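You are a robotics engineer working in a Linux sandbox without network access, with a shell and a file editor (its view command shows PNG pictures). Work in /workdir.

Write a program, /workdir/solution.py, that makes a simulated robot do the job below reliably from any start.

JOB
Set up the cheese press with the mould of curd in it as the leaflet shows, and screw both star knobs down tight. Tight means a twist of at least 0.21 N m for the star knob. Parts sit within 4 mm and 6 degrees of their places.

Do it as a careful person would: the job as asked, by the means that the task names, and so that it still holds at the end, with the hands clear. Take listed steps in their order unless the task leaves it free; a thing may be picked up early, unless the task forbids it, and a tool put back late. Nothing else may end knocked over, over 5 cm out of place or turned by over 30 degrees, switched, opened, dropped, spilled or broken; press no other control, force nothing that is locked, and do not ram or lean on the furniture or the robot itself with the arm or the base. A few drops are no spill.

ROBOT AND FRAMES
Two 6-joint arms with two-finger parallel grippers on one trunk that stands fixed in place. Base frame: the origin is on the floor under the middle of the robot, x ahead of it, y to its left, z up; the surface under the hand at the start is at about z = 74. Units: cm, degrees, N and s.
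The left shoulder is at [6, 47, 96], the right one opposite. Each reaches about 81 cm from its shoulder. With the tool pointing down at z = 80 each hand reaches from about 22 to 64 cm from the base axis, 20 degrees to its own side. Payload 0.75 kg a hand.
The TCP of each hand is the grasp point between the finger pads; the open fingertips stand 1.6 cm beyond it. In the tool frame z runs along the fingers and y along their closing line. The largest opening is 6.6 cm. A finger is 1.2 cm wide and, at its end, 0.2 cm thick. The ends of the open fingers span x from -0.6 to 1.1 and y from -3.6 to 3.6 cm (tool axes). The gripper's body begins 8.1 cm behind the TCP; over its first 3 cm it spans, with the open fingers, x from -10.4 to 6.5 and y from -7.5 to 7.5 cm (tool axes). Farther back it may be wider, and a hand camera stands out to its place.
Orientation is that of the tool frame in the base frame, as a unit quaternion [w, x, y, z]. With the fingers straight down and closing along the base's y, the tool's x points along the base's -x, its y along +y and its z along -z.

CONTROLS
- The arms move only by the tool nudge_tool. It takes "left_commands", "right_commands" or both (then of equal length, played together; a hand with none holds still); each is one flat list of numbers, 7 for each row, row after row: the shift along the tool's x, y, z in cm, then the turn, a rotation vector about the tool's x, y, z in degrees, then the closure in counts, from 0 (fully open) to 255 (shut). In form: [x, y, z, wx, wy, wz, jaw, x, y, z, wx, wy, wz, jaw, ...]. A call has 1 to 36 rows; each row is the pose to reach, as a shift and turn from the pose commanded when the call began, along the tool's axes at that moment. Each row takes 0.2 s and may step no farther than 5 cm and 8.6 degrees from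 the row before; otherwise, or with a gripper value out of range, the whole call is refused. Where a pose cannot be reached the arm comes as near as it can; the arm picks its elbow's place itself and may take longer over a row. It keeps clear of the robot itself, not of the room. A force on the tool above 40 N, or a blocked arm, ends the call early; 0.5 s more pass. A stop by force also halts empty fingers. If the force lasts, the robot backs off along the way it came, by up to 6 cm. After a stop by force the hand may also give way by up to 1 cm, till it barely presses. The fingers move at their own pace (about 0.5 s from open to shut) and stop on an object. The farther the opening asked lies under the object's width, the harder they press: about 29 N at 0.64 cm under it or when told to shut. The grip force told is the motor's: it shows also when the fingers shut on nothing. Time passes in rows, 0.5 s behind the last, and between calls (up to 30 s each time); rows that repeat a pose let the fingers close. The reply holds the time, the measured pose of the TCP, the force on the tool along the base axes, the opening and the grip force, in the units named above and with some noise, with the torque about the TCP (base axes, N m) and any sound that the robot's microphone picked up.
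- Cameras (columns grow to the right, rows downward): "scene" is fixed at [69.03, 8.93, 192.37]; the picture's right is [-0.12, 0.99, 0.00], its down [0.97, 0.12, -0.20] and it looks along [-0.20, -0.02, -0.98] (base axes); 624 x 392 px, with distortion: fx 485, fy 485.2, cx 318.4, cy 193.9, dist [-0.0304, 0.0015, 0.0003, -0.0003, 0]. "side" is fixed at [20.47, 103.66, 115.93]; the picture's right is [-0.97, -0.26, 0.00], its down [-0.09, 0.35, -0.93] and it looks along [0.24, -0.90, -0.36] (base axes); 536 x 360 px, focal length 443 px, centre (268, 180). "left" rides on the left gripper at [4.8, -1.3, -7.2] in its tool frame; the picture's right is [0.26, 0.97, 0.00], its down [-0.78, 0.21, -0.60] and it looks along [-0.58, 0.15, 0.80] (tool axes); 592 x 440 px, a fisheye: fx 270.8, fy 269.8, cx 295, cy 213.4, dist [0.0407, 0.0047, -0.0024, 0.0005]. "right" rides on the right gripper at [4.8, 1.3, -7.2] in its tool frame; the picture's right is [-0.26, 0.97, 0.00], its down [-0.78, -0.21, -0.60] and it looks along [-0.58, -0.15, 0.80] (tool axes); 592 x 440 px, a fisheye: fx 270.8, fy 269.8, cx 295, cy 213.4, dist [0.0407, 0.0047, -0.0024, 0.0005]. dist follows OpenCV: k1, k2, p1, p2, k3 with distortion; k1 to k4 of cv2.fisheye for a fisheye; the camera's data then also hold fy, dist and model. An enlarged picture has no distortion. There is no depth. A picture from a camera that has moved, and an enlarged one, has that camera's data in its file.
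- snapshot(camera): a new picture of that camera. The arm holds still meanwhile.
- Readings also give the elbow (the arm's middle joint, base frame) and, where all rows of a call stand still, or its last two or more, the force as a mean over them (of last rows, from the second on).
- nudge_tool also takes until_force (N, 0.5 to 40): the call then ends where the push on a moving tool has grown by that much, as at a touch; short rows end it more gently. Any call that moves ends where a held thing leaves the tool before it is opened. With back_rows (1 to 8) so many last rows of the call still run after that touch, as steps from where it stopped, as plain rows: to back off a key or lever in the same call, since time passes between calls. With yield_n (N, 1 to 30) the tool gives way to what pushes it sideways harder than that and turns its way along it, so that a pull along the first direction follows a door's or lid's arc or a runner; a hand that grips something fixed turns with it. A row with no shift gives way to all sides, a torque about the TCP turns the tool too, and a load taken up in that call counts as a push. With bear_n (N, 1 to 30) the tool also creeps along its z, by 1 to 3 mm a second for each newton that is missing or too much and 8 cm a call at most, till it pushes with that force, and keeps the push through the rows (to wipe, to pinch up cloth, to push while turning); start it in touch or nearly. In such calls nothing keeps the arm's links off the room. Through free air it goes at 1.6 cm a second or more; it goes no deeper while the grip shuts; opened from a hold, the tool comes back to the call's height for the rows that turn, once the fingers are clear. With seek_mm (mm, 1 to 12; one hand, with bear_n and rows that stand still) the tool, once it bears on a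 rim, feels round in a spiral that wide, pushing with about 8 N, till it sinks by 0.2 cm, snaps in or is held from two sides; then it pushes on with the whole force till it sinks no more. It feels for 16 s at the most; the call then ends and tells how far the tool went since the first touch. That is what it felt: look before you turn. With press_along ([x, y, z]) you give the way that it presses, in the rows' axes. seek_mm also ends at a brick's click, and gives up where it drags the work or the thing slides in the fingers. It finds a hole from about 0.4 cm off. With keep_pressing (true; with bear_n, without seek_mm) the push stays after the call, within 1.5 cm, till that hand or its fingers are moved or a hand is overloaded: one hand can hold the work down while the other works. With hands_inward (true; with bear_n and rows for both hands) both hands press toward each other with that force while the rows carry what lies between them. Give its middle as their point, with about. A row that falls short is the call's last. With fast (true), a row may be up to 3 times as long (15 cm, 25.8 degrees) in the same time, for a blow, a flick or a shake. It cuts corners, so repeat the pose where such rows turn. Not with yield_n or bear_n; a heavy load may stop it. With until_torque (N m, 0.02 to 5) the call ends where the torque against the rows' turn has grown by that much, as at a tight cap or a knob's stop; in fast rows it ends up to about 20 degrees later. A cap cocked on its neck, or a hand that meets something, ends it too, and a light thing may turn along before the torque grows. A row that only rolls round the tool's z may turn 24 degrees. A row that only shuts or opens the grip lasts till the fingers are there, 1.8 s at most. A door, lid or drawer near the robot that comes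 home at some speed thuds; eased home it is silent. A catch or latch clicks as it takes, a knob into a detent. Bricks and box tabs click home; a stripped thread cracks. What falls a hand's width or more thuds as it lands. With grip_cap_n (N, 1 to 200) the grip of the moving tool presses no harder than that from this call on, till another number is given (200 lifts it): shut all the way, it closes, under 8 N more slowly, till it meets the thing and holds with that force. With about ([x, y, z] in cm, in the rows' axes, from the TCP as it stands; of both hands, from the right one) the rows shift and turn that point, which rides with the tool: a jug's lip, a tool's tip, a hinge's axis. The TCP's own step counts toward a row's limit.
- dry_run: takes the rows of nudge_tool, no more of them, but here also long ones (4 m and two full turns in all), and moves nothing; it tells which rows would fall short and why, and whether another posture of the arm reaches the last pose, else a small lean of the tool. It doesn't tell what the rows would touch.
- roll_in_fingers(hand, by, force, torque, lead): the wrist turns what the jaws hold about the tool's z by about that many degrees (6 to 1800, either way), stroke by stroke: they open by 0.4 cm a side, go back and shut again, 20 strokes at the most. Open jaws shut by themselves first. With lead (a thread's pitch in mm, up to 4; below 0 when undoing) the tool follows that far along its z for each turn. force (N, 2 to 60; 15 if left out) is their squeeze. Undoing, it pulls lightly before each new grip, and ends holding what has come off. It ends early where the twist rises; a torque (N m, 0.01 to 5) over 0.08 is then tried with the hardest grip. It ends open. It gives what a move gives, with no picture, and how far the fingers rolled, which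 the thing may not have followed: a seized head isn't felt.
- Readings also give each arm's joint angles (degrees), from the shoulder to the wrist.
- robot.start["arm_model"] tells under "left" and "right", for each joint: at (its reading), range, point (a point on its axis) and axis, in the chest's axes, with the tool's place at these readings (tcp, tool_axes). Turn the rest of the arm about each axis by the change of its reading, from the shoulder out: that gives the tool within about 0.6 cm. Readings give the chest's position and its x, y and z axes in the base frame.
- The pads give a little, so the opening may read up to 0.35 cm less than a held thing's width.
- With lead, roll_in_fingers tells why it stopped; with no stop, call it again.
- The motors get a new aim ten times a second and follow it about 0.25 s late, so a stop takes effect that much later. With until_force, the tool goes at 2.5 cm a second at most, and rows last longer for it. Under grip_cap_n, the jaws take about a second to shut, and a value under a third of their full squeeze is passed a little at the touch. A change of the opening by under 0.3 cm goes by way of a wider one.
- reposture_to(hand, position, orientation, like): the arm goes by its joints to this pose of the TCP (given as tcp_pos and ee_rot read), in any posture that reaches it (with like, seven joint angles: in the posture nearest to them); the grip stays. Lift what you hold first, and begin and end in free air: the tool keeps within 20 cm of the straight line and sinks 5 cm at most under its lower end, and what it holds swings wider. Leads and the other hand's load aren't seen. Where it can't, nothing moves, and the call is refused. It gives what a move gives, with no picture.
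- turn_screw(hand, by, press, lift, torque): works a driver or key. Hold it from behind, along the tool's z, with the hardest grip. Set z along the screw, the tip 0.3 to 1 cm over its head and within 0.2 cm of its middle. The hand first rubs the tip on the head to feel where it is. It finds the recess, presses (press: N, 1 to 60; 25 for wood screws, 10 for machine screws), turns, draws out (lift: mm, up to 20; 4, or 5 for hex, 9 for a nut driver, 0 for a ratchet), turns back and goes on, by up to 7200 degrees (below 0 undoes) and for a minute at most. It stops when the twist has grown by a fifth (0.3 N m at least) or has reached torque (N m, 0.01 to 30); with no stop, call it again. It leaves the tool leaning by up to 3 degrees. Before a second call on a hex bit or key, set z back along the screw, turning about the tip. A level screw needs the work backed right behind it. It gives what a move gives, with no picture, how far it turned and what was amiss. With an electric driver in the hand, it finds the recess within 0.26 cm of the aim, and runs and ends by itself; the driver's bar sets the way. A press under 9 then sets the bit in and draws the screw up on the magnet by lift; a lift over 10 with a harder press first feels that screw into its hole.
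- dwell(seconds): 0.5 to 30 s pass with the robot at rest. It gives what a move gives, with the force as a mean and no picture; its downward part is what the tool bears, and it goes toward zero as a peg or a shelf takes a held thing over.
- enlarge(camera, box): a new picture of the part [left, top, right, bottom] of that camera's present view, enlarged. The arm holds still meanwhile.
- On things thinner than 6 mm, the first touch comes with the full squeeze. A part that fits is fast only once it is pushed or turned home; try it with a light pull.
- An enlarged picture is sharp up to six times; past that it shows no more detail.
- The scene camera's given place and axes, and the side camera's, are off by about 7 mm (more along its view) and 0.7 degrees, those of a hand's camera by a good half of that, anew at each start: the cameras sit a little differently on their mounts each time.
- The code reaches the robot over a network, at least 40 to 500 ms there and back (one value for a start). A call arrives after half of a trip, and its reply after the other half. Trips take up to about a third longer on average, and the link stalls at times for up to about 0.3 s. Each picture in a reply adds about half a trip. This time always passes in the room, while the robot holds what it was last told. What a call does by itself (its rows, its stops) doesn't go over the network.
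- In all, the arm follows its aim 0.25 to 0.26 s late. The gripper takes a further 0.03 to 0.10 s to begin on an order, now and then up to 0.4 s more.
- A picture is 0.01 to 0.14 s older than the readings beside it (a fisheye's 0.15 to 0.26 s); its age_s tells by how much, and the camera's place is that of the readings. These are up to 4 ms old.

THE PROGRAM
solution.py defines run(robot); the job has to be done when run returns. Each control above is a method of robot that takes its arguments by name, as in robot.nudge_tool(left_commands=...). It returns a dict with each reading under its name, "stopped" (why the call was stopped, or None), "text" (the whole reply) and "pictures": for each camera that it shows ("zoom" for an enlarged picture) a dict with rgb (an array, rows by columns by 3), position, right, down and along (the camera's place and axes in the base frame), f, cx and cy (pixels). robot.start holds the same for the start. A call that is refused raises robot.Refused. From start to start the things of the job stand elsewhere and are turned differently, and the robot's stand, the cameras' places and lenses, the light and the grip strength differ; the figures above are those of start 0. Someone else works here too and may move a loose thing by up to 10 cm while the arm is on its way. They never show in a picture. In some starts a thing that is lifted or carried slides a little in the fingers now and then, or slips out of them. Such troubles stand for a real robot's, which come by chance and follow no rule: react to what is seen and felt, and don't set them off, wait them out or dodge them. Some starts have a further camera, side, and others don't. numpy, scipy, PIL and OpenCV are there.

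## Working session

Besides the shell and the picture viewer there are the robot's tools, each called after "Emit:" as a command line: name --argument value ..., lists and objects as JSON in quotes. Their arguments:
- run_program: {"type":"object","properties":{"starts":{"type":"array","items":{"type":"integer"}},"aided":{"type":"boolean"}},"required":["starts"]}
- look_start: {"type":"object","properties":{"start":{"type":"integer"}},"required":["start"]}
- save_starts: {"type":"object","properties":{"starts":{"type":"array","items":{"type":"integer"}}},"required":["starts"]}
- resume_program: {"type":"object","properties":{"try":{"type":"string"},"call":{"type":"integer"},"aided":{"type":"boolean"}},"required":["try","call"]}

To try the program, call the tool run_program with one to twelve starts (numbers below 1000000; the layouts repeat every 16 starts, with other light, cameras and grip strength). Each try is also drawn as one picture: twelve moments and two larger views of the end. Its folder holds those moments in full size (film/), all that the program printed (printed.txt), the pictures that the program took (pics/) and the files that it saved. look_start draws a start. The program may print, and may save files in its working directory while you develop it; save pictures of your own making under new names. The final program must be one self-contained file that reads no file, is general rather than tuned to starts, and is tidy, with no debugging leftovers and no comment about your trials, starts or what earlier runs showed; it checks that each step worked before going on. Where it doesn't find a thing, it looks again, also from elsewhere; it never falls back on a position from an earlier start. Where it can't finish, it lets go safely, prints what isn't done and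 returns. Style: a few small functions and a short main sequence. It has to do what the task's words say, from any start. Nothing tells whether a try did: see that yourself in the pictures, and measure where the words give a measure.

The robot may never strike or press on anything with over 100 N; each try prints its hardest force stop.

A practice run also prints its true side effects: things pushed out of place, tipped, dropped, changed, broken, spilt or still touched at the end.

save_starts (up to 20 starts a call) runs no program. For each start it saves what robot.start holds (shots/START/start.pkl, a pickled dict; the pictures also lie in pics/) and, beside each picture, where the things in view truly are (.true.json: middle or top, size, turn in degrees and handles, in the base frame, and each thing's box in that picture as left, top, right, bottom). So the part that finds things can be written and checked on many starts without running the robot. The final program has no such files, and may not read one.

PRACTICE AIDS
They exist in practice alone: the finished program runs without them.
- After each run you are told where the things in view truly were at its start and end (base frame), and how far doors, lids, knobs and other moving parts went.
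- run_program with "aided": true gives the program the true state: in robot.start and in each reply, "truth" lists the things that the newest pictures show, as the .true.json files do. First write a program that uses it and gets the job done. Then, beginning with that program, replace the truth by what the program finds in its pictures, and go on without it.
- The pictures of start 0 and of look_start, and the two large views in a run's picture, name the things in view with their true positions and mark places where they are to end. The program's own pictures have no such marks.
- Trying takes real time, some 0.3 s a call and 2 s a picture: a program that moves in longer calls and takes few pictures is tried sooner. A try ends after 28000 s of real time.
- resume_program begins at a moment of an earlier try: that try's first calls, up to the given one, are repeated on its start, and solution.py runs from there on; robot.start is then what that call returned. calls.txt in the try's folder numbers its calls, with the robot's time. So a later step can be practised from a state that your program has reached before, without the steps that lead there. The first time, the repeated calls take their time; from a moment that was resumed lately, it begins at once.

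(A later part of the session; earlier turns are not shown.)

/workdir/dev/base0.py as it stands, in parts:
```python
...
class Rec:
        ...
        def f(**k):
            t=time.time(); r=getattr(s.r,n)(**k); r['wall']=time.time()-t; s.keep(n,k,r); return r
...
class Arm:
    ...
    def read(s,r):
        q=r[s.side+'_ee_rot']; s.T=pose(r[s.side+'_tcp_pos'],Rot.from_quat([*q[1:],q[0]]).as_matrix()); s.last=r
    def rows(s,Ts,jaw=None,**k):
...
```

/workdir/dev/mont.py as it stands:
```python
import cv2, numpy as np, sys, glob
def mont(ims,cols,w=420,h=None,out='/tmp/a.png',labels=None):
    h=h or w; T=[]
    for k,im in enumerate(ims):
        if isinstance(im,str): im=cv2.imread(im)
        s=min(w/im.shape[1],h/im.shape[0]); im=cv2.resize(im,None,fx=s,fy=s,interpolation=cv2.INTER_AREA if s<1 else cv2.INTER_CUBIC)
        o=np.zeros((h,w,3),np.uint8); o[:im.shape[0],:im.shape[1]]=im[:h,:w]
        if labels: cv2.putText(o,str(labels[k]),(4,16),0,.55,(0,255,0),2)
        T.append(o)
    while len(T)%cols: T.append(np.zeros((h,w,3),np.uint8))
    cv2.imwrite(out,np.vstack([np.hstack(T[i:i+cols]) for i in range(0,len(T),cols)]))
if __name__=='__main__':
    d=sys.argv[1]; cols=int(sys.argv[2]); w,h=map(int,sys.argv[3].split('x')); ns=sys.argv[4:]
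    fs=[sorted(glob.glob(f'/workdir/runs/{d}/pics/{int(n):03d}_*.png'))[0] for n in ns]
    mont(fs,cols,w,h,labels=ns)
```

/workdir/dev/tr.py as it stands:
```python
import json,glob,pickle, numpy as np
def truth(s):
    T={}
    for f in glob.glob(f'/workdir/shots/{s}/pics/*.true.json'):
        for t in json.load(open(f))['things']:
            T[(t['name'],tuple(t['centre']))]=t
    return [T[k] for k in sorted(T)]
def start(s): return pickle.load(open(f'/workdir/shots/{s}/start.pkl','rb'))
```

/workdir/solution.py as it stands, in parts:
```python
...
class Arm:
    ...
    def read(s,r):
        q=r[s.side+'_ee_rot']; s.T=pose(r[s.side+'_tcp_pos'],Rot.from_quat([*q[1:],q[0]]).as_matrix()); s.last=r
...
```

Emit:
run_program --starts '[0,16]' --aided true

```text
start 0: the program ran to its end; ended at 85 s after 94 calls; force stops 1, the hardest at 52 N; side effects: cp tray is still touched; picture: runs/009_start0/film.png
truly, at the start (base frame, cm): press base middle [51.7, 9.1, 85.2], turned -95.0 degrees; whey pan middle [39.0, 34.9, 75.2], turned 7.0 degrees; draining grid middle [59.7, 36.3, 76.1], turned -81.0 degrees; cheese mould middle [73.1, -33.5, 77.6], turned -21.0 degrees; follower middle [37.7, -28.2, 76.0], turned -100.0 degrees; pressing block middle [29.5, -9.1, 76.8], turned -40.0 degrees; cross bar middle [42.2, 50.5, 75.0], turned -16.0 degrees; spring middle [39.3, -4.4, 75.6], turned -119.0 degrees; brass washer middle [58.1, -16.8, 76.0], turned -97.0 degrees; spring middle [66.0, 11.5, 75.6], turned -151.0 degrees; brass washer middle [53.1, -16.2, 76.0], turned -97.0 degrees; star knob middle [67.9, -21.1, 75.1], turned 33.0 degrees; star knob middle [37.5, -14.4, 75.1], turned 32.0 degrees; peg board middle [55.6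, -17.0, 75.2], turned 173.0 degrees
truly, at the end (base frame, cm): press base middle [51.7, 9.1, 85.2], turned -95.0 degrees; whey pan middle [41.2, 30.7, 75.2], turned -14.0 degrees; draining grid middle [59.7, 36.3, 76.1], turned -81.0 degrees; cheese mould middle [73.1, -33.5, 77.6], turned -21.0 degrees; follower middle [37.7, -28.2, 76.0], turned -100.0 degrees; pressing block middle [29.5, -9.1, 76.8], turned -40.0 degrees; cross bar middle [42.2, 50.5, 75.0], turned -16.0 degrees; spring middle [39.3, -4.4, 75.6], turned -119.0 degrees; brass washer middle [58.1, -16.8, 76.0], turned -97.0 degrees; spring middle [66.0, 11.5, 75.6], turned -151.0 degrees; brass washer middle [53.1, -16.2, 76.0], turned -97.0 degrees; star knob middle [67.9, -21.1, 75.1], turned 33.0 degrees; star knob middle [37.5, -14.4, 75.1], turned 32.0 degrees; gingerbread roof middle [37.2, -80.0, 75.4], turned -90.0 degrees; gingerbread ridge middle [46.7, -80.0, 77.1], turned -90.0 degrees; gingerbread wall middle [51.1, -80.0, 78.3], turned -90.0 degrees
1797944665.5945005
['press base', 'whey pan', 'draining grid', 'cheese mould', 'follower', 'pressing block', 'cross bar', 'spring', 'brass washer', 'star knob', 'peg board']

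start 16: the program ran to its end; ended at 46 s after 29 calls; force stops 0; side effects: none; picture: runs/009_start16/film.png
truly, at the start (base frame, cm): press base middle [51.7, 9.1, 85.2], turned -95.0 degrees; whey pan middle [39.0, 34.9, 75.2], turned 7.0 degrees; draining grid middle [59.7, 36.3, 76.1], turned -81.0 degrees; cheese mould middle [73.1, -33.5, 77.6], turned -21.0 degrees; follower middle [37.7, -28.2, 76.0], turned -100.0 degrees; pressing block middle [29.5, -9.1, 76.8], turned -40.0 degrees; cross bar middle [42.1, 50.5, 75.0], turned -16.0 degrees; spring middle [39.3, -4.4, 75.6], turned -118.0 degrees; brass washer middle [58.1, -16.8, 76.0], turned -97.0 degrees; spring middle [66.0, 11.5, 75.6], turned -151.0 degrees; brass washer middle [53.1, -16.2, 76.0], turned -97.0 degrees; star knob middle [67.9, -21.0, 75.1], turned 33.0 degrees; star knob middle [37.5, -14.4, 75.1], turned 32.0 degrees; peg board middle [55.6, -17.0, 75.2], turned 173.0 degrees
truly, at the end (base frame, cm): press base middle [51.7, 9.1, 85.2], turned -95.0 degrees; whey pan middle [39.0, 34.9, 75.2], turned 7.0 degrees; draining grid middle [59.7, 36.3, 76.1], turned -81.0 degrees; cheese mould middle [73.1, -33.5, 77.6], turned -21.0 degrees; follower middle [37.7, -28.2, 76.0], turned -100.0 degrees; pressing block middle [29.5, -9.1, 76.8], turned -40.0 degrees; cross bar middle [42.1, 50.5, 75.0], turned -16.0 degrees; spring middle [39.3, -4.4, 75.6], turned -118.0 degrees; brass washer middle [58.1, -16.8, 76.0], turned -97.0 degrees; spring middle [66.0, 11.5, 75.6], turned -151.0 degrees; brass washer middle [53.1, -16.2, 76.0], turned -97.0 degrees; star knob middle [67.9, -21.0, 75.1], turned 33.0 degrees; star knob middle [37.5, -14.4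, 75.1], turned 32.0 degrees
1797944665.5922778
['press base', 'whey pan', 'draining grid', 'cheese mould', 'follower', 'pressing block', 'cross bar', 'spring', 'brass washer', 'star knob', 'peg board']
0 6.6 0.0
40 5.61 0.0
80 4.48 0.1
120 3.49 0.0
160 2.51 0.0
200 1.41 0.1
220 0.97 0.0
240 0.34 0.0
255 0.0 26.0
```

```bash
cd /workdir && mkdir -p data && cp -r runs/009_start0 data/parts && cp -r runs/009_start16 data/hand && ls data/parts/pics | grep png | tr '\n' ' '; echo; ls data/hand/pics | grep png | tr '\n' ' '; echo; head -40 /tmp/ps.txt; cat data/parts/pics/$(ls data/parts/pics | grep zoom.json | tail -1)
```

```text
000_left.png 000_right.png 000_scene.png 000_side.png 006_zoom.png 007_zoom.png 008_zoom.png 009_zoom.png 010_zoom.png 017_right.png 018_zoom.png 021_right.png 022_zoom.png 026_right.png 027_zoom.png 030_right.png 031_zoom.png 035_right.png 036_zoom.png 039_right.png 040_zoom.png 044_right.png 045_zoom.png 048_right.png 049_zoom.png 053_right.png 054_zoom.png 058_right.png 059_zoom.png 062_right.png 063_zoom.png 067_left.png 068_zoom.png 071_left.png 072_zoom.png 076_left.png 077_zoom.png 081_left.png 082_zoom.png 085_left.png 086_zoom.png 090_left.png 091_zoom.png 096_left.png 099_left.png 100_zoom.png 104_left.png 107_left.png 108_zoom.png 
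000_left.png 000_right.png 000_scene.png 000_side.png 007_zoom.png 010_zoom.png 011_right.png 016_zoom.png 018_zoom.png 019_right.png 024_zoom.png 
USER       PID %CPU %MEM    VSZ   RSS TTY      STAT START   TIME COMMAND
root         1  0.6  0.3  63580 12900 ?        S<Ll 12:58   0:02 /process_api --firecracker-init --addr 0.0.0.0:2024 --max-ws-buffer-size 32768 --block-local-connections 
root       437  0.1  0.0      0     0 ?        I    12:58   0:00 [kdamond.0]
root        50  0.0  0.0      0     0 ?        I    12:58   0:00 [kworker/1:1-events]
USER       PID %CPU %MEM    VSZ   RSS TTY      STAT START   TIME COMMAND
root         1  0.6  0.3  63064 12560 ?        S<Ll 12:58   0:02 /process_api --firecracker-init --addr 0.0.0.0:2024 --max-ws-buffer-size 32768 --block-local-connections 
root       437  0.1  0.0      0     0 ?        I    12:58   0:00 [kdamond.0]
root        50  0.0  0.0      0     0 ?        I    12:58   0:00 [kworker/1:1-events_power_efficient]
USER       PID %CPU %MEM    VSZ   RSS TTY      STAT START   TIME COMMAND
root         1  0.6  0.3  63060 12556 ?        S<Ll 12:58   0:02 /process_api --firecracker-init --addr 0.0.0.0:2024 --max-ws-buffer-size 32768 --block-local-connections 
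root       437  0.1  0.0      0     0 ?        I    12:58   0:00 [kdamond.0]
root        50  0.0  0.0      0     0 ?        I    12:58   0:00 [kworker/1:1-mm_percpu_wq]
USER       PID %CPU %MEM    VSZ   RSS TTY      STAT START   TIME COMMAND
root         1  0.5  0.3  63064 12560 ?        S<Ll 12:58   0:02 /process_api --firecracker-init --addr 0.0.0.0:2024 --max-ws-buffer-size 32768 --block-local-connections 
root       437  0.1  0.0      0     0 ?        I    12:58   0:00 [kdamond.0]
root        50  0.0  0.0      0     0 ?        I    12:58   0:00 [kworker/1:1-mm_percpu_wq]
USER       PID %CPU %MEM    VSZ   RSS TTY      STAT START   TIME COMMAND
root         1  0.5  0.3  63064 12560 ?        S<Ll 12:58   0:02 /process_api --firecracker-init --addr 0.0.0.0:2024 --max-ws-buffer-size 32768 --block-local-connections 
root       437  0.1  0.0      0     0 ?        I    12:58   0:00 [kdamond.0]
root        50  0.0  0.0      0     0 ?        I    12:58   0:00 [kworker/1:1-events_power_efficient]
USER       PID %CPU %MEM    VSZ   RSS TTY      STAT START   TIME COMMAND
USER       PID %CPU %MEM    VSZ   RSS TTY      STAT START   TIME COMMAND
USER       PID %CPU %MEM    VSZ   RSS TTY      STAT START   TIME COMMAND
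root         1  0.5  0.3  65896 14668 ?        S<Ll 12:58   0:02 /process_api --firecracker-init --addr 0.0.0.0:2024 --max-ws-buffer-size 32768 --block-local-connections 
{"position": [32.81, 34.69, 75.34], "right": [0.2249, 0.9486, -0.2228], "down": [0.0302, 0.2218, 0.9746], "along": [0.9739, -0.226, 0.0212], "f": 521.8, "cx": 295.8, "cy": 420.9, "age_s": 0.215}
```

```bash
cd /workdir && sed -i "s#/workdir/runs/{d}/pics#/workdir/{d if \"/\" in d else \"runs/\"+d}/pics#" dev/mont.py && python3 dev/mont.py data/parts 4 400x400 18 22 27 31 36 40 45 49 54 59 63 68 && cp /tmp/a.png /tmp/b.png && python3 dev/mont.py data/parts 3 520x420 72 77 82 86 91 10 99 100 104
```

```text
(no output)
```

View /tmp/b.png

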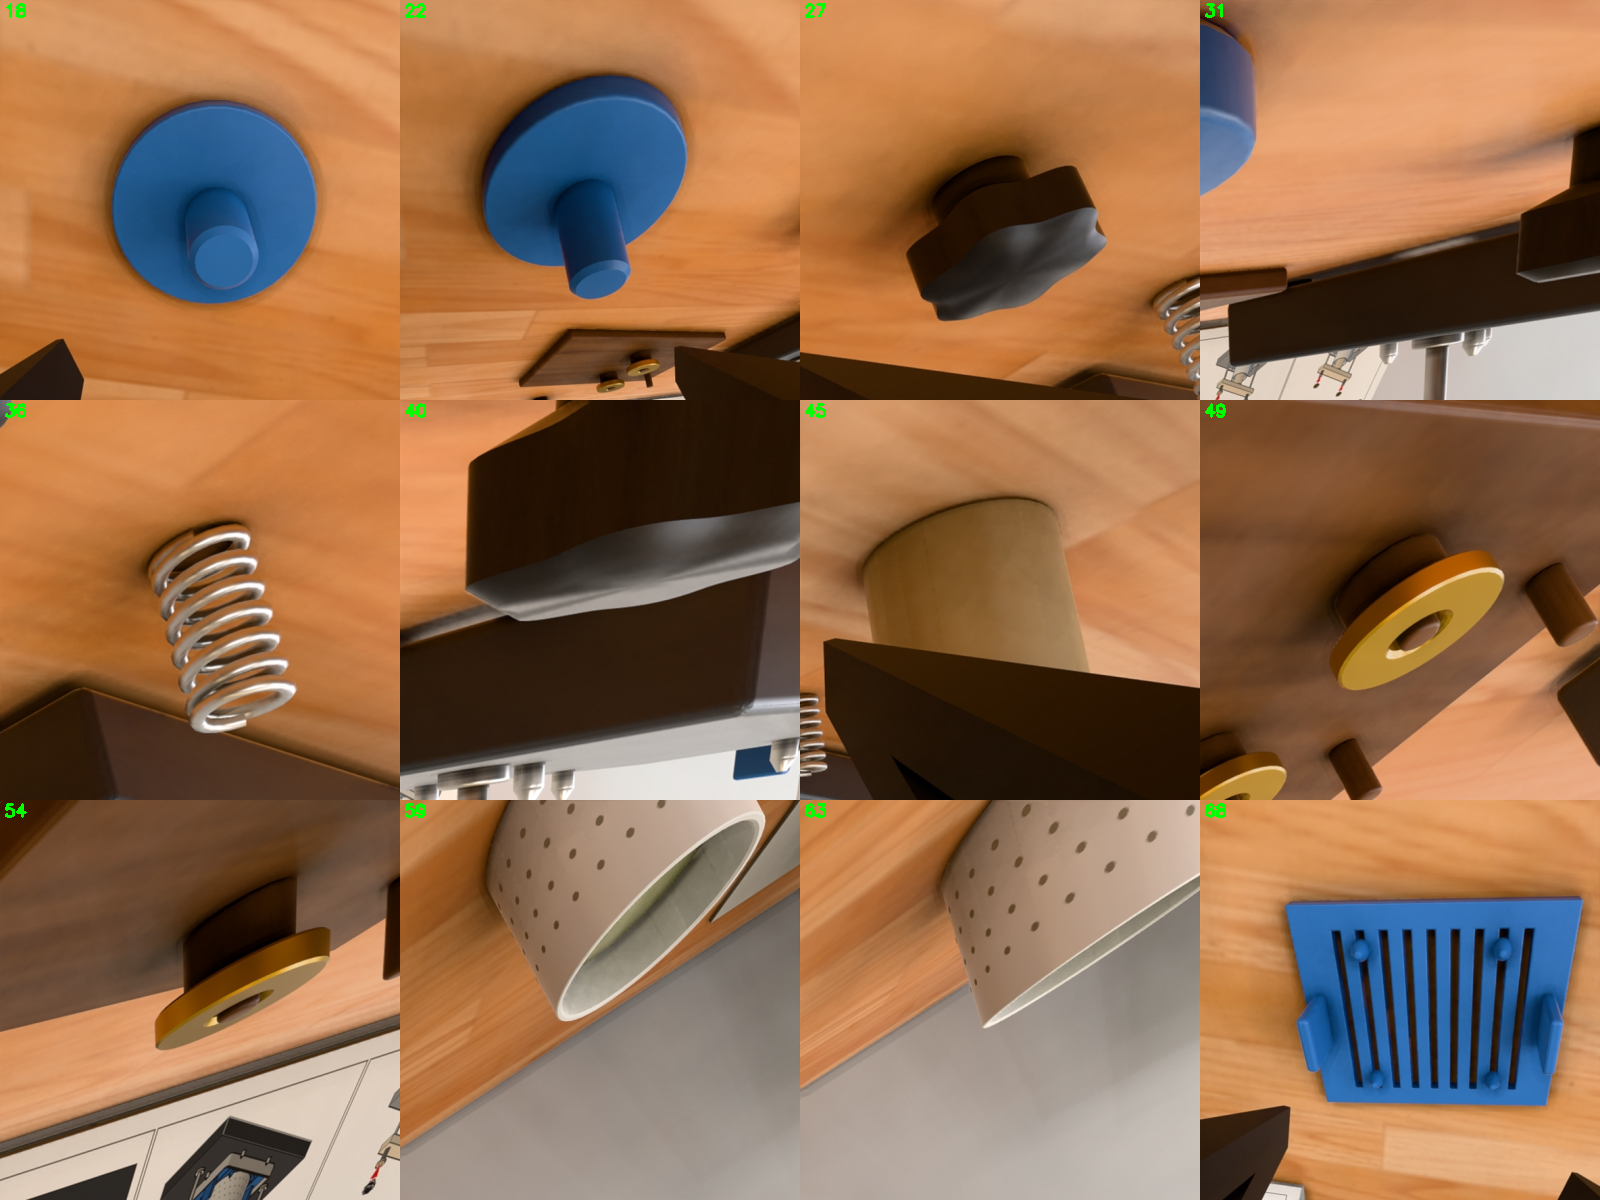

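View /tmp/a.png

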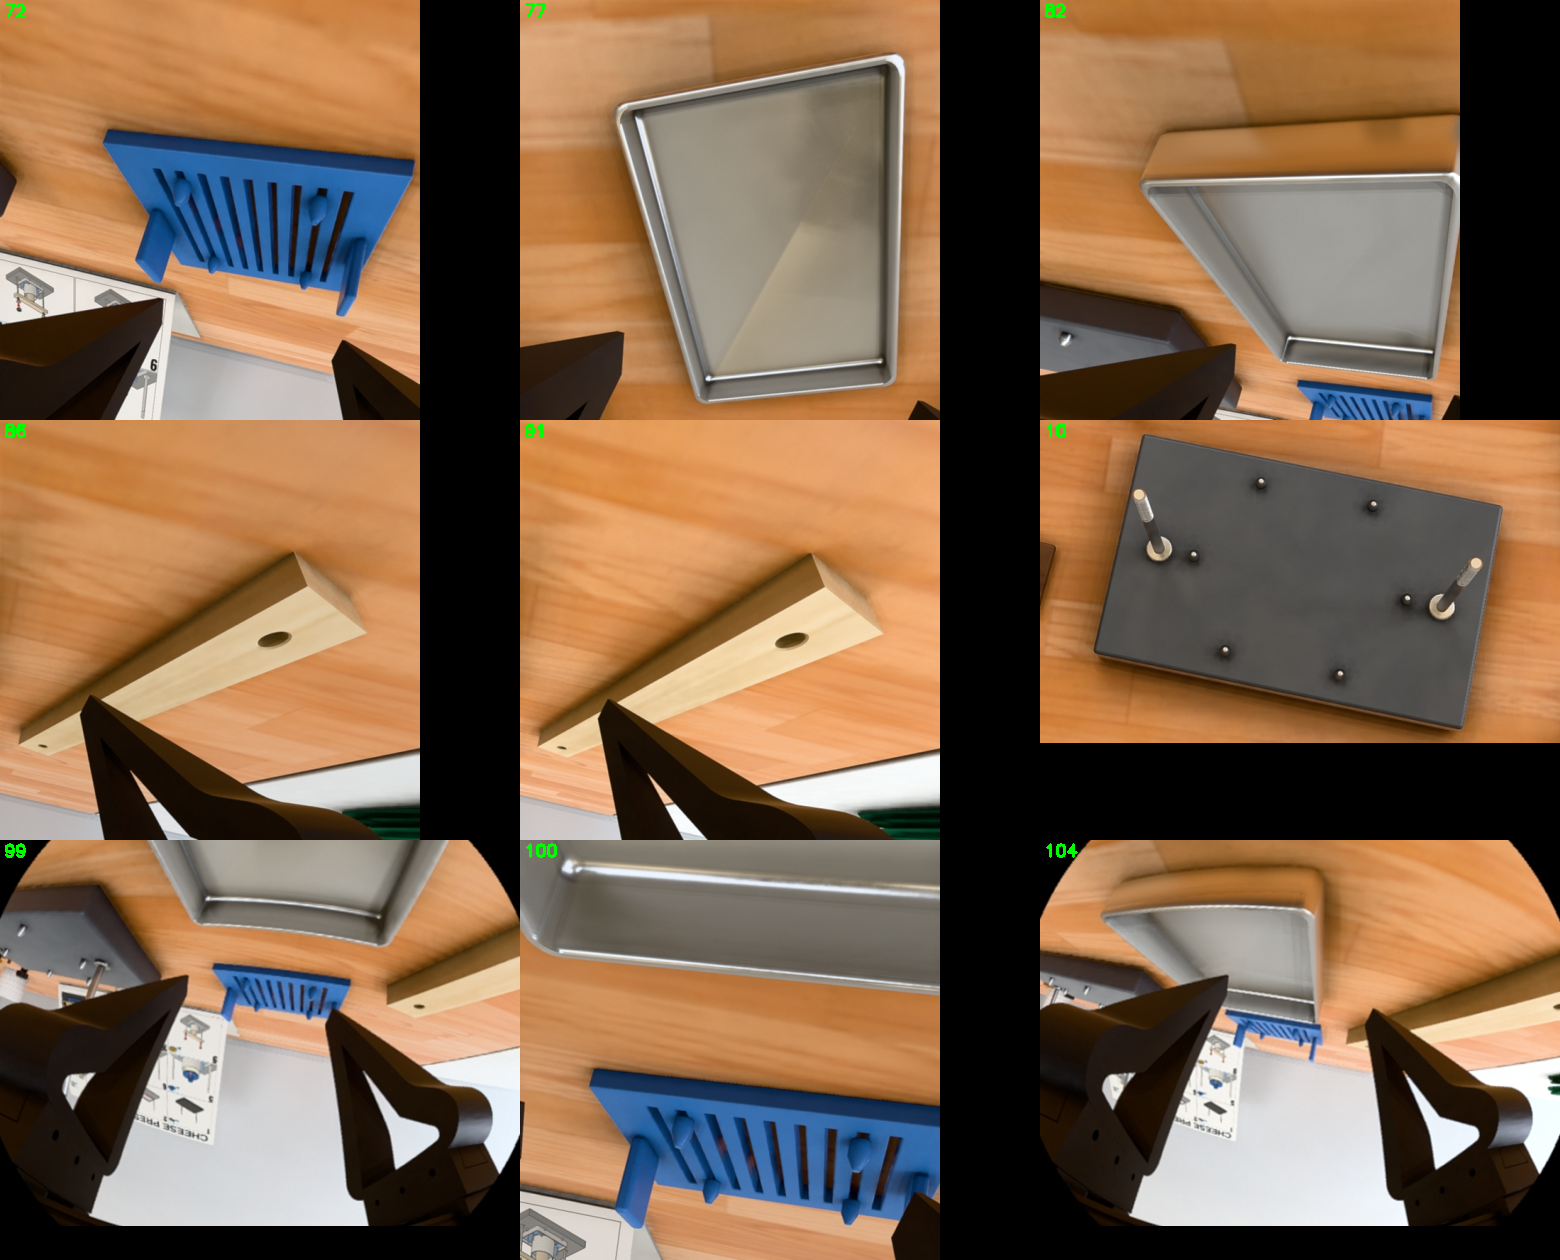

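```bash
mkdir -p /workdir/src && cd /workdir/src && cat > a_geometry.py <<'EOF'
"""Sets up the cheese press as its leaflet shows and screws both star knobs tight.

Lengths are in cm and angles in degrees. A pose is a 4 x 4 matrix in the frame of a map of
the table's wood grain, which also tells the hand cameras where they truly are.
"""
import itertools

import cv2
import numpy as np
from numpy.linalg import inv, norm
from scipy.optimize import least_squares
from scipy.spatial.transform import Rotation

cv2.setNumThreads(1)
TABLE = 74.0
RANDOM = np.random.default_rng(0)


class Trouble(Exception):
    """A step did not work out."""


# ---------------------------------------------------------------- poses

def pose(place=(0, 0, 0), axes=np.eye(3)):
    place, axes = np.asarray(place, float), np.asarray(axes, float)
    T = np.zeros(np.broadcast_shapes(place.shape[:-1], axes.shape[:-2]) + (4, 4))
    T[..., :3, :3], T[..., :3, 3], T[..., 3, 3] = axes, place, 1
    return T


def shift(x=0, y=0, z=0):
    return pose(np.stack(np.broadcast_arrays(x, y, z), -1))


def turn(axis, angle):
    i, j = {"x": (1, 2), "y": (2, 0), "z": (0, 1)}[axis]
    angle = np.radians(angle)
    T = np.tile(np.eye(4), np.shape(angle) + (1, 1))
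    T[..., i, i] = T[..., j, j] = np.cos(angle)
    T[..., j, i], T[..., i, j] = np.sin(angle), -np.sin(angle)
    return T


def motion(step):
    """The pose for a shift and a rotation vector, six numbers in all."""
    step = np.asarray(step, float)
    return pose(step[..., :3], Rotation.from_rotvec(step[..., 3:], degrees=True).as_matrix())


def as_step(T):
    return np.concatenate([T[..., :3, 3], Rotation.from_matrix(T[..., :3, :3]).as_rotvec(degrees=True)], -1)


def between(A, B):
    """The step from pose A to pose B, along the axes of A."""
    return as_step(inv(A) @ B)


def carry(T, points):
    return points @ T[:3, :3].T + T[:3, 3]


def heading(T):
    return np.degrees(np.arctan2(T[1, 0] - T[0, 1], T[0, 0] + T[1, 1]))


def slant(T):
    return np.degrees(np.arccos(np.clip(T[2, 2], -1, 1)))


def upright(T):
    return pose(T[:3, 3]) @ turn("z", heading(T))


def unit(v):
    return v / np.maximum(norm(v, axis=-1, keepdims=True), 1e-9)


def wrap(angle, period=360):
    return (angle + period / 2) % period - period / 2


EOF
cat > b_shapes.py <<'EOF'
# ---------------------------------------------------------------- shapes

class Shape:
    """Solids, which hide and obstruct, and the edges that a camera sees of them."""

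    def __init__(self, spacing=0.5):
        self.spacing = spacing
        self.solids = np.zeros((0, 13), np.float32)
        self.edges = np.zeros((0, 7))
        self.points = np.zeros((0, 3))

    def wire(self, path, radius=0.0, seen=True):
        """An edge along a path, or both outlines of a round bar along it."""
        path = np.asarray(path, float)
        way = np.r_[0, np.cumsum(norm(np.diff(path, axis=0), axis=1))]
        count = max(2, int(way[-1] / self.spacing))
        at = (np.arange(count) + 0.5) / count * way[-1]
        along = lambda s: np.stack([np.interp(s, way, column) for column in path.T], -1)
        radii = np.interp(at, way, np.broadcast_to(radius, way.shape))
        samples = np.c_[along(at), unit(along(at + 0.02) - along(at - 0.02)), radii]
        self.points = np.r_[self.points, samples[:, :3]]
        if seen:
            self.edges = np.r_[self.edges, samples, samples[radii > 0] * [1, 1, 1, 1, 1, 1, -1]]
        return self

    def outline(self, x, y, z, a, b, r, seen=True):
        """A level rectangle with half sides a and b and corners of radius r."""
        angle = np.radians(np.arange(4)[:, None] * 90 + np.linspace(0.01, 89.99, 13)).ravel()
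        c, s = np.cos(angle), np.sin(angle)
        path = np.c_[x + np.sign(c) * (a - r) + r * c, y + np.sign(s) * (b - r) + r * s, z + 0 * c]
        return self.wire(np.r_[path, path[:1]], seen=seen)

    def taper(self, low, high, wall=0.0, seen="low high side"):
        """The solid between two outlines; with a wall it is hollow."""
        self.solids = np.r_[self.solids, np.float32([[*low, *high, wall]])]
        self.outline(*low, seen="low" in seen).outline(*high, seen="high" in seen)
        if wall:
            self.outline(*high[:3], *np.maximum(np.array(high[3:]) - wall, 0), seen="high" in seen)
        corners = {tuple((x + i * (a - r), y + j * (b - r), z) for x, y, z, a, b, r in (low, high))
                   for i in (-1, 1) for j in (-1, 1)}
        for corner in sorted(corners):
            self.wire(corner, (low[5], high[5]), seen="side" in seen)
        return self

    def box(self, a, b, z0, z1, r=0.0, at=(0, 0), **more):
        return self.taper((*at, z0, a, b, r), (*at, z1, a, b, r), **more)

    def round(self, r, z0, z1, top=None, at=(0, 0), **more):
        return self.taper((*at, z0, r, r, r), (*at, z1, *[top or r] * 3), **more)

    def ring(self, r, z, at=(0, 0)):
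        return self.outline(*at, z, r, r, r)

    def distance(self, points, within):
        """The distance of points from the solids, where it is less than `within`."""
        result = np.full(len(points), within, np.float32)
        near = np.all((points > self.points.min(0) - within - 0.3) & (points < self.points.max(0) + within + 0.3), 1)
        px, py, pz = np.float32(points[near].T[:, :, None])
        low, high, wall = self.solids.T[:6, None], self.solids.T[6:12, None], self.solids[:, 12]
        x, y, _, a, b, r = low + np.clip((pz - low[2]) / (high[2] - low[2]), 0, 1) * (high - low)
        corner = lambda u, v: np.hypot(np.maximum(u, 0), np.maximum(v, 0)) + np.minimum(np.maximum(u, v), 0)
        side = corner(abs(px - x) - a + r, abs(py - y) - b + r) - r
        side = np.where(wall > 0, abs(side + wall / 2) - wall / 2, side)
        result[near] = corner(side, np.maximum(low[2] - pz, pz - high[2])).min(1, initial=within)
        return result


def clearance(shape, T, other, place, within):
    """The gap between two placed shapes, where it is less than `within`."""
    relative = inv(place) @ T
    return min(other.distance(carry(relative, shape.points), within).min(),
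               shape.distance(carry(inv(relative), other.points), within).min())


EOF
cat > d_vision.py <<'EOF'
# ---------------------------------------------------------------- pictures

def blur(image, sigma):
    return cv2.GaussianBlur(image, (0, 0), sigma)


class View:
    """A picture, with the lens and the pose of its camera."""

    def __init__(self, picture):
        self.rgb = np.ascontiguousarray(picture["rgb"][..., :3])
        axes = np.array([picture["right"], picture["down"], picture["along"]]).T
        self.pose = pose(picture["position"], Rotation.from_matrix(axes).as_matrix())
        self.focal = np.array([picture["f"], picture.get("fy", picture["f"])])
        self.centre = np.array([picture["cx"], picture["cy"]])
        self.fisheye = picture.get("model") == "fisheye"
        self.dist = picture.get("dist", [0] * 5)
        self.size = np.array(self.rgb.shape[1::-1])

    def project(self, points):
        X, k = (points - self.pose[:3, 3]) @ self.pose[:3, :3], self.dist
        if self.fisheye:
            r = np.hypot(X[..., :1], X[..., 1:2])
            t = np.arctan2(r, X[..., 2:])
            xy = X[..., :2] * t * np.polyval([*k[3::-1], 1], np.minimum(t * t, 2.5)) / np.maximum(r, 1e-9)
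        else:
            xy = X[..., :2] / np.maximum(X[..., 2:], 1e-3)
            r2 = (xy * xy).sum(-1, keepdims=True)
            skew = np.array([k[3], k[2]])
            xy = xy * (np.polyval([k[4], k[1], k[0], 1], np.minimum(r2, 2)) + 2 * (xy @ skew)[..., None]) + r2 * skew
        return xy * self.focal + self.centre

    def shows(self, pixels, border=3):
        inside = np.all((pixels > border) & (pixels < self.size - 1 - border), -1)
        return inside & (norm(pixels - self.centre, axis=-1) < 1.15 * self.focal[0]) if self.fisheye else inside

    def frame(self, points, border=4):
        """The box of the picture that holds these points."""
        pixels = self.project(points)
        box = np.r_[pixels.min(0) - border, pixels.max(0) + border]
        return np.clip(box, 0, np.tile(self.size, 2)).astype(int).tolist()


def sample(image, pixels):
    flat = np.float32(pixels).reshape(len(pixels), -1, 2)
    return cv2.remap(image, flat, None, cv2.INTER_LINEAR, borderMode=cv2.BORDER_REPLICATE).reshape(
        pixels.shape[:-1] + image.shape[2:])


# ---------------------------------------------------------------- fitting shapes to pictures

def visible_edges(shape, T, view, others):
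    """Points and directions of the edges of a placed shape that no solid hides."""
    eye = view.pose[:3, 3]
    points, tangents = carry(T, shape.edges[:, :3]), shape.edges[:, 3:6] @ T[:3, :3].T
    points = points + shape.edges[:, 6:] * unit(np.cross(tangents, points - eye))
    rays = unit(eye - points)
    keep = view.shows(view.project(points)) & (norm(np.cross(tangents, rays), axis=1) > 0.15)
    points, tangents, rays = points[keep], tangents[keep], rays[keep]
    steps = np.minimum(0.9 * 1.09 ** np.arange(40) - 0.85, norm(eye - points, axis=1)[:, None] - 3.5)
    trace = points[:, None] + steps[..., None] * rays[:, None]
    free = np.ones(len(points), bool)
    for solid, place, margin in [(shape, T, -0.03), *others]:
        gaps = solid.distance(carry(inv(place), trace[free].reshape(-1, 3)), 0.3)
        free[free] = gaps.reshape(-1, 40).min(1) > margin
    return points[free], tangents[free]


def edge_profiles(view, points, tangents, moves, span):
    """How strongly the picture shows each edge when moved across itself, step by step.

    Returns the strengths, the steps that each of the moves makes and the size of a step in cm.
    """
    pixels = view.project(points)
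    along = unit(view.project(points + 0.01 * tangents) - pixels)
    across = along[:, ::-1] * [1, -1]
    slopes = np.stack([((view.project(carry(M, points)) - pixels) * across).sum(1) for M in moves], 1) * 100
    depth = norm(points - view.pose[:3, 3], axis=1) / view.focal[0]
    step = max(0.8, 0.012 / np.median(depth), np.percentile(norm(slopes, axis=1), 85) * span / 20)
    grid = (np.arange(-22, 23)[:, None, None] * across[:, None, None]
            + np.array([-1.5, 0, 1.5])[:, None] * along[:, None, None])
    shrink = min(1.0, 1.5 / step)
    image = np.log(np.float32(view.rgb) + 20)
    image = blur(cv2.resize(image, None, fx=shrink, fy=shrink, interpolation=cv2.INTER_AREA), 0.6 * step * shrink)
    colours = sample(image, (pixels[:, None, None] + step * grid + 0.5) * shrink - 0.5)
    mean = colours.mean(2)
    strength = norm(mean[:, 2:] - mean[:, :-2], axis=-1)
    crosswise = norm(colours[:, 1:-1, 2] - colours[:, 1:-1, 0], axis=-1) / 1.5
    strength = np.maximum(strength - 0.7 * crosswise, 0)
    return strength, slopes / step, step * depth


def edge_peaks(strength):
    """For each step of a profile the nearest edge, and a score that peaks at clear edges."""
    left, mid, right = strength[:, :-2], strength[:, 1:-1], strength[:, 2:]
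    rival = cv2.dilate(np.float32(mid), np.ones((1, 7)))
    weight = np.where((mid >= left) & (mid > right) & (mid > 0.3 * rival), mid ** 2 / (mid ** 2 + 0.07 ** 2), 0)
    place = np.arange(-20, 21) + np.clip((right - left) / (2 * (2 * mid - left - right) + 1e-6), -0.5, 0.5)
    score = np.zeros_like(mid)
    nearest = np.zeros_like(mid)
    for offset in range(-3, 4):
        there = np.roll(place, offset, 1)
        value = np.roll(weight, offset, 1) * np.exp(-0.5 * ((there - np.arange(-20, 21)) / 1.2) ** 2)
        nearest = np.where(value > score, there, nearest)
        score = np.maximum(score, value)
    return score, nearest


def best_shift(score, slopes, start, span):
    """The move, in units of its spread, that lays most edges on edges of the picture."""
    rows, count = np.arange(len(score)) * 41, slopes.shape[1]
    weight = min(1.0, 150 / len(score))
    tries = RANDOM.normal(size=(1500, count)) * span / 2.5
    tries[0] = 0
    for scale in (0.12, 0.07, 0.04, 0.02, 0):
        steps = np.rint(tries @ slopes.T).astype(int)
        merit = weight * np.where(abs(steps) <= 20, score.ravel()[rows + np.clip(steps, -20, 20) + 20], 0).sum(1)
        best = tries[np.argsort(0.7 * ((tries + start) ** 2).sum(1) - merit)[:12]]
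        tries = np.r_[best, np.repeat(best, 30, 0) + RANDOM.normal(size=(360, count)) * span * scale]
    return best[0]


def settle(score, nearest, slopes, start, move):
    """Refines a move by least squares; also gives each edge's score and the move's covariance."""
    rows = np.arange(len(score))
    for _ in range(6):
        steps = slopes @ move
        index = np.clip(np.rint(steps).astype(int), -20, 20) + 20
        weight = score[rows, index] * min(1.0, 150 / len(score))
        normal = slopes.T @ (slopes * weight[:, None]) + np.eye(len(move))
        move = np.linalg.solve(normal, slopes.T @ (weight * nearest[rows, index]) - start)
    return move, score[rows, index], inv(normal)


class Fit:
    """The pose near a guess at which the edges of a shape match the pictures.

    `spread` says how far the guess may be off, along and about the axes of the pose `frame`;
    `others` lists what may stand in front, as shape, pose and margin.
    """

    def __init__(self, shape, guess, spread, views, others=(), frame=None):
        frame = guess if frame is None else frame
        basis = np.diag(spread)[np.nonzero(spread)] if np.ndim(spread) == 1 else spread
        moved = lambda u: frame @ motion(u @ basis) @ inv(frame)
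        self.pose, self.match, self.count, total = guess, 0.0, 0, np.zeros(len(basis))
        for span in (3, 1, 0.33, 0.1):
            moves = moved(total + 0.01 * np.eye(len(basis))) @ inv(moved(total))
            seen = [(view, *visible_edges(shape, self.pose, view, others)) for view in views]
            found = [edge_profiles(*edges, moves, span) for edges in seen if len(edges[1]) > 3]
            if not found:
                self.match = 0.0
                return
            strength, slopes, sizes = map(np.concatenate, zip(*found))
            score, nearest = edge_peaks(strength)
            move, scores, covariance = settle(score, nearest, slopes, total, best_shift(score, slopes, total, span))
            total = total + move
            self.pose, self.match, self.count = moved(total) @ guess, scores.mean(), len(scores)
            self.chance, self.strain = score.mean(), norm(total)
            self.doubt = np.sqrt(np.diag(basis.T @ covariance @ basis))


EOF
cat > ../dev/build.py <<'EOF'
import glob,sys
src=''.join(open(f).read() for f in sorted(glob.glob('/workdir/src/*.py')))
open('/workdir/dev/lib.py','w').write(src)
if len(sys.argv)>1:
    tail=''.join(open('/workdir/dev/'+a).read() for a in sys.argv[1:] if a!='-')
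    open('/workdir/solution.py','w').write(src.rstrip('\n')+'\n'+('\n\n'+tail if tail else ''))
EOF
cd /workdir && python3 dev/build.py && python3 - <<'EOF'
import cv2
a=cv2.imread('/workdir/data/parts/pics/099_left.png'); b=cv2.imread('/workdir/data/hand/pics/011_right.png')
g=lambda x:(255*(x/255.)**0.5).astype('uint8')
c=[cv2.imread(f'/workdir/data/hand/pics/{n}_zoom.png') for n in ('010','018')]
import sys; sys.path.insert(0,'dev'); from mont import mont
mont([g(a),g(b),g(c[0]),g(c[1])],2,800,600)
EOF
```

```text
(no output)
```

View /tmp/a.png

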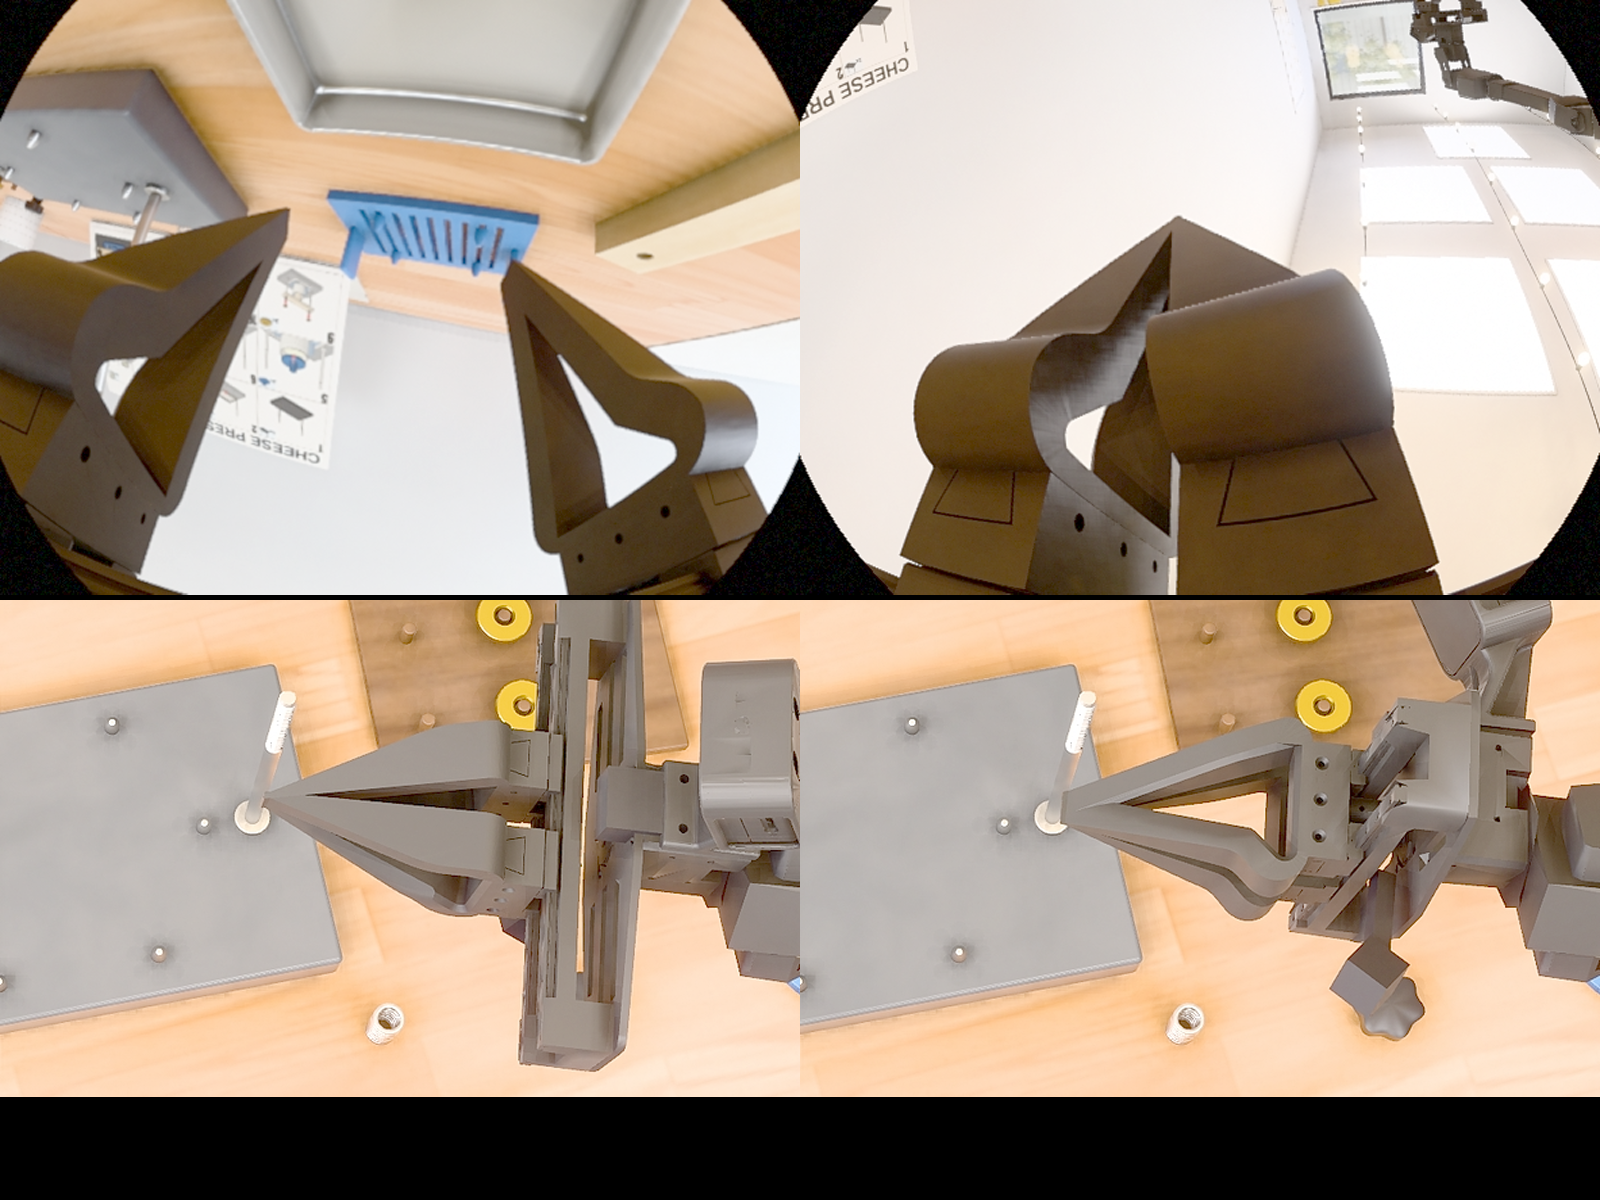

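```bash
cd /workdir && cat > dev/tools.py <<'EOF'
import json,glob,pickle,time,sys
sys.path.insert(0,'/workdir/dev')
from lib import *
from mont import mont
from tr import truth,start
from scipy.spatial import cKDTree
np.set_printoptions(precision=3,suppress=True,linewidth=170)
def load(path):
    if not path.endswith('.png'): path=sorted(glob.glob(path+'*.png'))[0]
    p=json.load(open(path[:-4]+'.json')); p['rgb']=cv2.imread(path)[...,::-1].copy(); return View(p)
def reading(r,side):
    q=r[side+'_ee_rot']; return pose(r[side+'_tcp_pos'],Rotation.from_quat([*q[1:],q[0]]).as_matrix())
def overlay(view,items,others=(),gamma=0.7,crop=True,scale=None,size=600):
    im=(255*(view.rgb[...,::-1]/255.)**gamma).astype(np.uint8); P=[]
    for sh,T,*c in items:
        p,t=visible_edges(sh,T,view,[o for o in others if o[0] is not sh]); P.append((view.project(p),c[0] if c else (0,0,255)))
    b=np.array([0,0,*view.size]); A=np.concatenate([p for p,_ in P])
    if crop and len(A):
        m=0.12*np.ptp(A,axis=0).max()+6; b=np.clip(np.r_[A.min(0)-m,A.max(0)+m],0,np.tile(view.size,2)).astype(int)
    s=size/max(b[2]-b[0],b[3]-b[1]); im=cv2.resize(im[b[1]:b[3],b[0]:b[2]],None,fx=s,fy=s,interpolation=cv2.INTER_CUBIC)
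    for p,c in P:
        for u in ((p-b[:2]+.5)*s-.5): cv2.circle(im,tuple(int(v*16) for v in u),20,c,-1,cv2.LINE_AA,4)
    return im
def raw_edges(sh,T,view):
    eye=view.pose[:3,3]; p=carry(T,sh.edges[:,:3]); t=sh.edges[:,3:6]@T[:3,:3].T
    return p+sh.edges[:,6:]*unit(np.cross(t,p-eye)),t
def tune(make,params,sd,cases,spread,rounds=(3,2,1,1),others=lambda c:()):
    """cases: dicts with views,T. Joint fit of the dimensions and the poses."""
    names=list(params); x0=np.array([params[n] for n in names],float); x=x0.copy(); sd=np.array([sd.get(n,sd['*']) for n in names])
    basis=np.diag(spread)[np.nonzero(spread)]; K=len(basis)
    for c in cases: c['u']=np.zeros(K); c['T0']=c['T'].copy()
    for wide in rounds:
        sh=make(**dict(zip(names,x))); shs=[make(**dict(zip(names,x+0.004*e))) for e in np.eye(len(x))]
        N=np.diag(1/sd**2); g=(x0-x)/sd**2; blocks=[]; ms=[]
        for c in cases:
            A=[];B=[];R=[];W=[]
            for v in c['views']:
                p,t=visible_edges(sh,c['T'],v,others(c))
                if len(p)<4: continue
                px=v.project(p); al=unit(v.project(p+.01*t)-px); ac=al[:,::-1]*[1,-1]
                depth=np.median(norm(p-v.pose[:3,3],axis=1))/v.focal[0]
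                want=max(.8,.012/depth)*wide
                e=np.eye(4); e[:3,3]=v.pose[:3,0]*want*depth*.01*20
                st,sl,sz=edge_profiles(v,p,t,[e],1.0); step=np.median(sz)/depth
                sc,ne=edge_peaks(st); j=(sc[:,17:24]*np.exp(-.5*(np.arange(-3,4)/2.5)**2)).argmax(1)+17; r=np.arange(len(p))
                res=ne[r,j]*step; w=sc[r,j]*np.exp(-.5*(ne[r,j]/2.)**2)/step**2; ms.append(sc[:,20].mean())
                def d(s,T):
                    q,tt=raw_edges(s,T,v); i=cKDTree(np.c_[q,.3*abs(tt)]).query(np.c_[p,.3*abs(t)])[1]
                    q=q[i]+tt[i]*((p-q[i])*tt[i]).sum(1,keepdims=True); return np.clip(((v.project(q)-px)*ac).sum(1),-.02/depth,.02/depth)
                A.append(np.array([d(s,c['T'])/.004 for s in shs]).T)
                B.append(np.array([((v.project(carry(c['T0']@motion((c['u']+1e-3*e)@basis)@inv(c['T']),p))-px)*ac).sum(1)/1e-3 for e in np.eye(K)]).T); R.append(res); W.append(w)
            if not A: blocks.append(None); continue
            A,B,R,W=map(np.concatenate,(A,B,R,W)); C=inv(B.T@(B*W[:,None])+np.eye(K)); AB=A.T@(B*W[:,None]); gb=B.T@(W*R)-c['u']
            N+=A.T@(A*W[:,None])-AB@C@AB.T; g+=A.T@(W*R)-AB@C@gb; blocks.append((C,AB,gb))
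        dx=np.linalg.solve(N,g); x=x+dx
        for c,b in zip(cases,blocks):
            if b: c['u']=c['u']+b[0]@(b[2]-b[1].T@dx); c['T']=c['T0']@motion(c['u']@basis)
    print('match %.2f'%np.mean(ms),' '.join('%s=%.3f(%.3f)'%(n,v,s) for n,v,s in zip(names,x,np.sqrt(np.diag(inv(N))))))
    return dict(zip(names,x))
EOF
cat > dev/t_finger.py <<'EOF'
from tools import *
def make(a0,a1,b0,b1,t0,t1,wx,wz,w1,w2,y1,w=6.6):
    s=Shape(0.2)
    for k in (-1,1):
        Y=lambda y:k*(w/2+y)
        s.taper(((a1+b1)/2,Y(t1/2),-3.5,(a1-b1)/2,t1/2,0),((a0+b0)/2,Y(t0/2),1.6,(a0-b0)/2,t0/2,0),seen='')
        s.taper((0.5,Y(1.2),-8.1,2.6,1.2,0),(0.2,Y(1.0),-4.2,2.0,1.0,0),seen='')
        for path in ([(a1,Y(y1),-3.5),(a0,Y(0),1.6),(b0,Y(0),1.6),(b1,Y(y1),-3.5)],[(a1,Y(t1),-3.5),(a0,Y(t0),1.6),(a0,Y(0),1.6)],[(w1,Y(y1),-3.5),(wx,Y(0),wz),(w2,Y(y1),-3.5)]): s.wire(path)
    return s
P=dict(a0=.55,a1=1.75,b0=-.55,b1=-1.6,t0=.2,t1=1.7,wx=0,wz=-.6,w1=1.0,w2=-1.0,y1=0)
cases=[]
for s in range(0,32,2):
    st=start(s)
    for side in('left','right'):
        v=View(st['pictures'][side]); v.pose=inv(reading(st,side))@v.pose; cases.append(dict(views=[v],T=np.eye(4)))
print(cases[0]['views'][0].pose,cases[1]['views'][0].pose,cases[2]['views'][0].pose,sep='\n')
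for it in range(3):
    sh=make(**P)
    for c in cases: f=Fit(sh,np.eye(4),[.3,.3,.3,.4,.4,.4],c['views'],frame=c['views'][0].pose); c['T']=f.pose; c['m']=f.match
    P=tune(make,P,{'*':.3,'y1':.1},cases,[.3,.3,.3,.4,.4,.4])
D=np.array([as_step(c['T']) for c in cases]); print(D.mean(0),D.std(0),np.round([c['m'] for c in cases],2))
sh=make(**P); mont([overlay(c['views'][0],[(sh,c['T'])],gamma=.5,size=780) for c in cases[:4]],2,780,480)
EOF
cd dev && time python3 t_finger.py
```

```text
[[ 0.258 -0.776 -0.575  4.76 ]
 [ 0.966  0.207  0.155 -1.288]
 [-0.002 -0.596  0.803 -7.095]
 [ 0.     0.     0.     1.   ]]
[[-0.255 -0.777 -0.576  4.721]
 [ 0.967 -0.205 -0.152  1.293]
 [ 0.    -0.595  0.804 -7.218]
 [ 0.     0.     0.     1.   ]]
[[ 0.256 -0.775 -0.578  4.868]
 [ 0.967  0.204  0.154 -1.289]
 [-0.001 -0.598  0.801 -7.085]
 [ 0.     0.     0.     1.   ]]
match 0.86 a0=0.463(0.048) a1=1.602(0.048) b0=-0.553(0.048) b1=-1.609(0.054) t0=0.050(0.007) t1=1.710(0.025) wx=0.020(0.047) wz=-0.559(0.010) w1=0.760(0.049) w2=-0.724(0.053) y1=0.079(0.013)
match 0.84 a0=0.490(0.046) a1=1.616(0.046) b0=-0.529(0.046) b1=-1.600(0.049) t0=0.039(0.007) t1=1.732(0.020) wx=0.047(0.046) wz=-0.526(0.009) w1=0.741(0.046) w2=-0.707(0.048) y1=0.089(0.010)
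match 0.85 a0=0.492(0.048) a1=1.606(0.048) b0=-0.528(0.048) b1=-1.631(0.050) t0=0.039(0.007) t1=1.763(0.019) wx=0.045(0.047) wz=-0.518(0.009) w1=0.737(0.048) w2=-0.735(0.050) y1=0.105(0.010)
[ 0.4    0.018  0.061  0.044 -0.493 -0.072] [0.277 0.282 0.341 1.375 0.373 0.577] [0.88 0.87 0.91 0.9  0.91 0.84 0.88 0.92 0.89 0.9  0.91 0.91 0.88 0.86 0.86 0.88 0.9  0.81 0.89 0.91 0.9  0.85 0.87 0.85 0.92 0.86 0.88 0.54 0.86 0.86 0.89 0.86]
real	0m13.525s
user	0m18.335s
sys	0m2.257s
```

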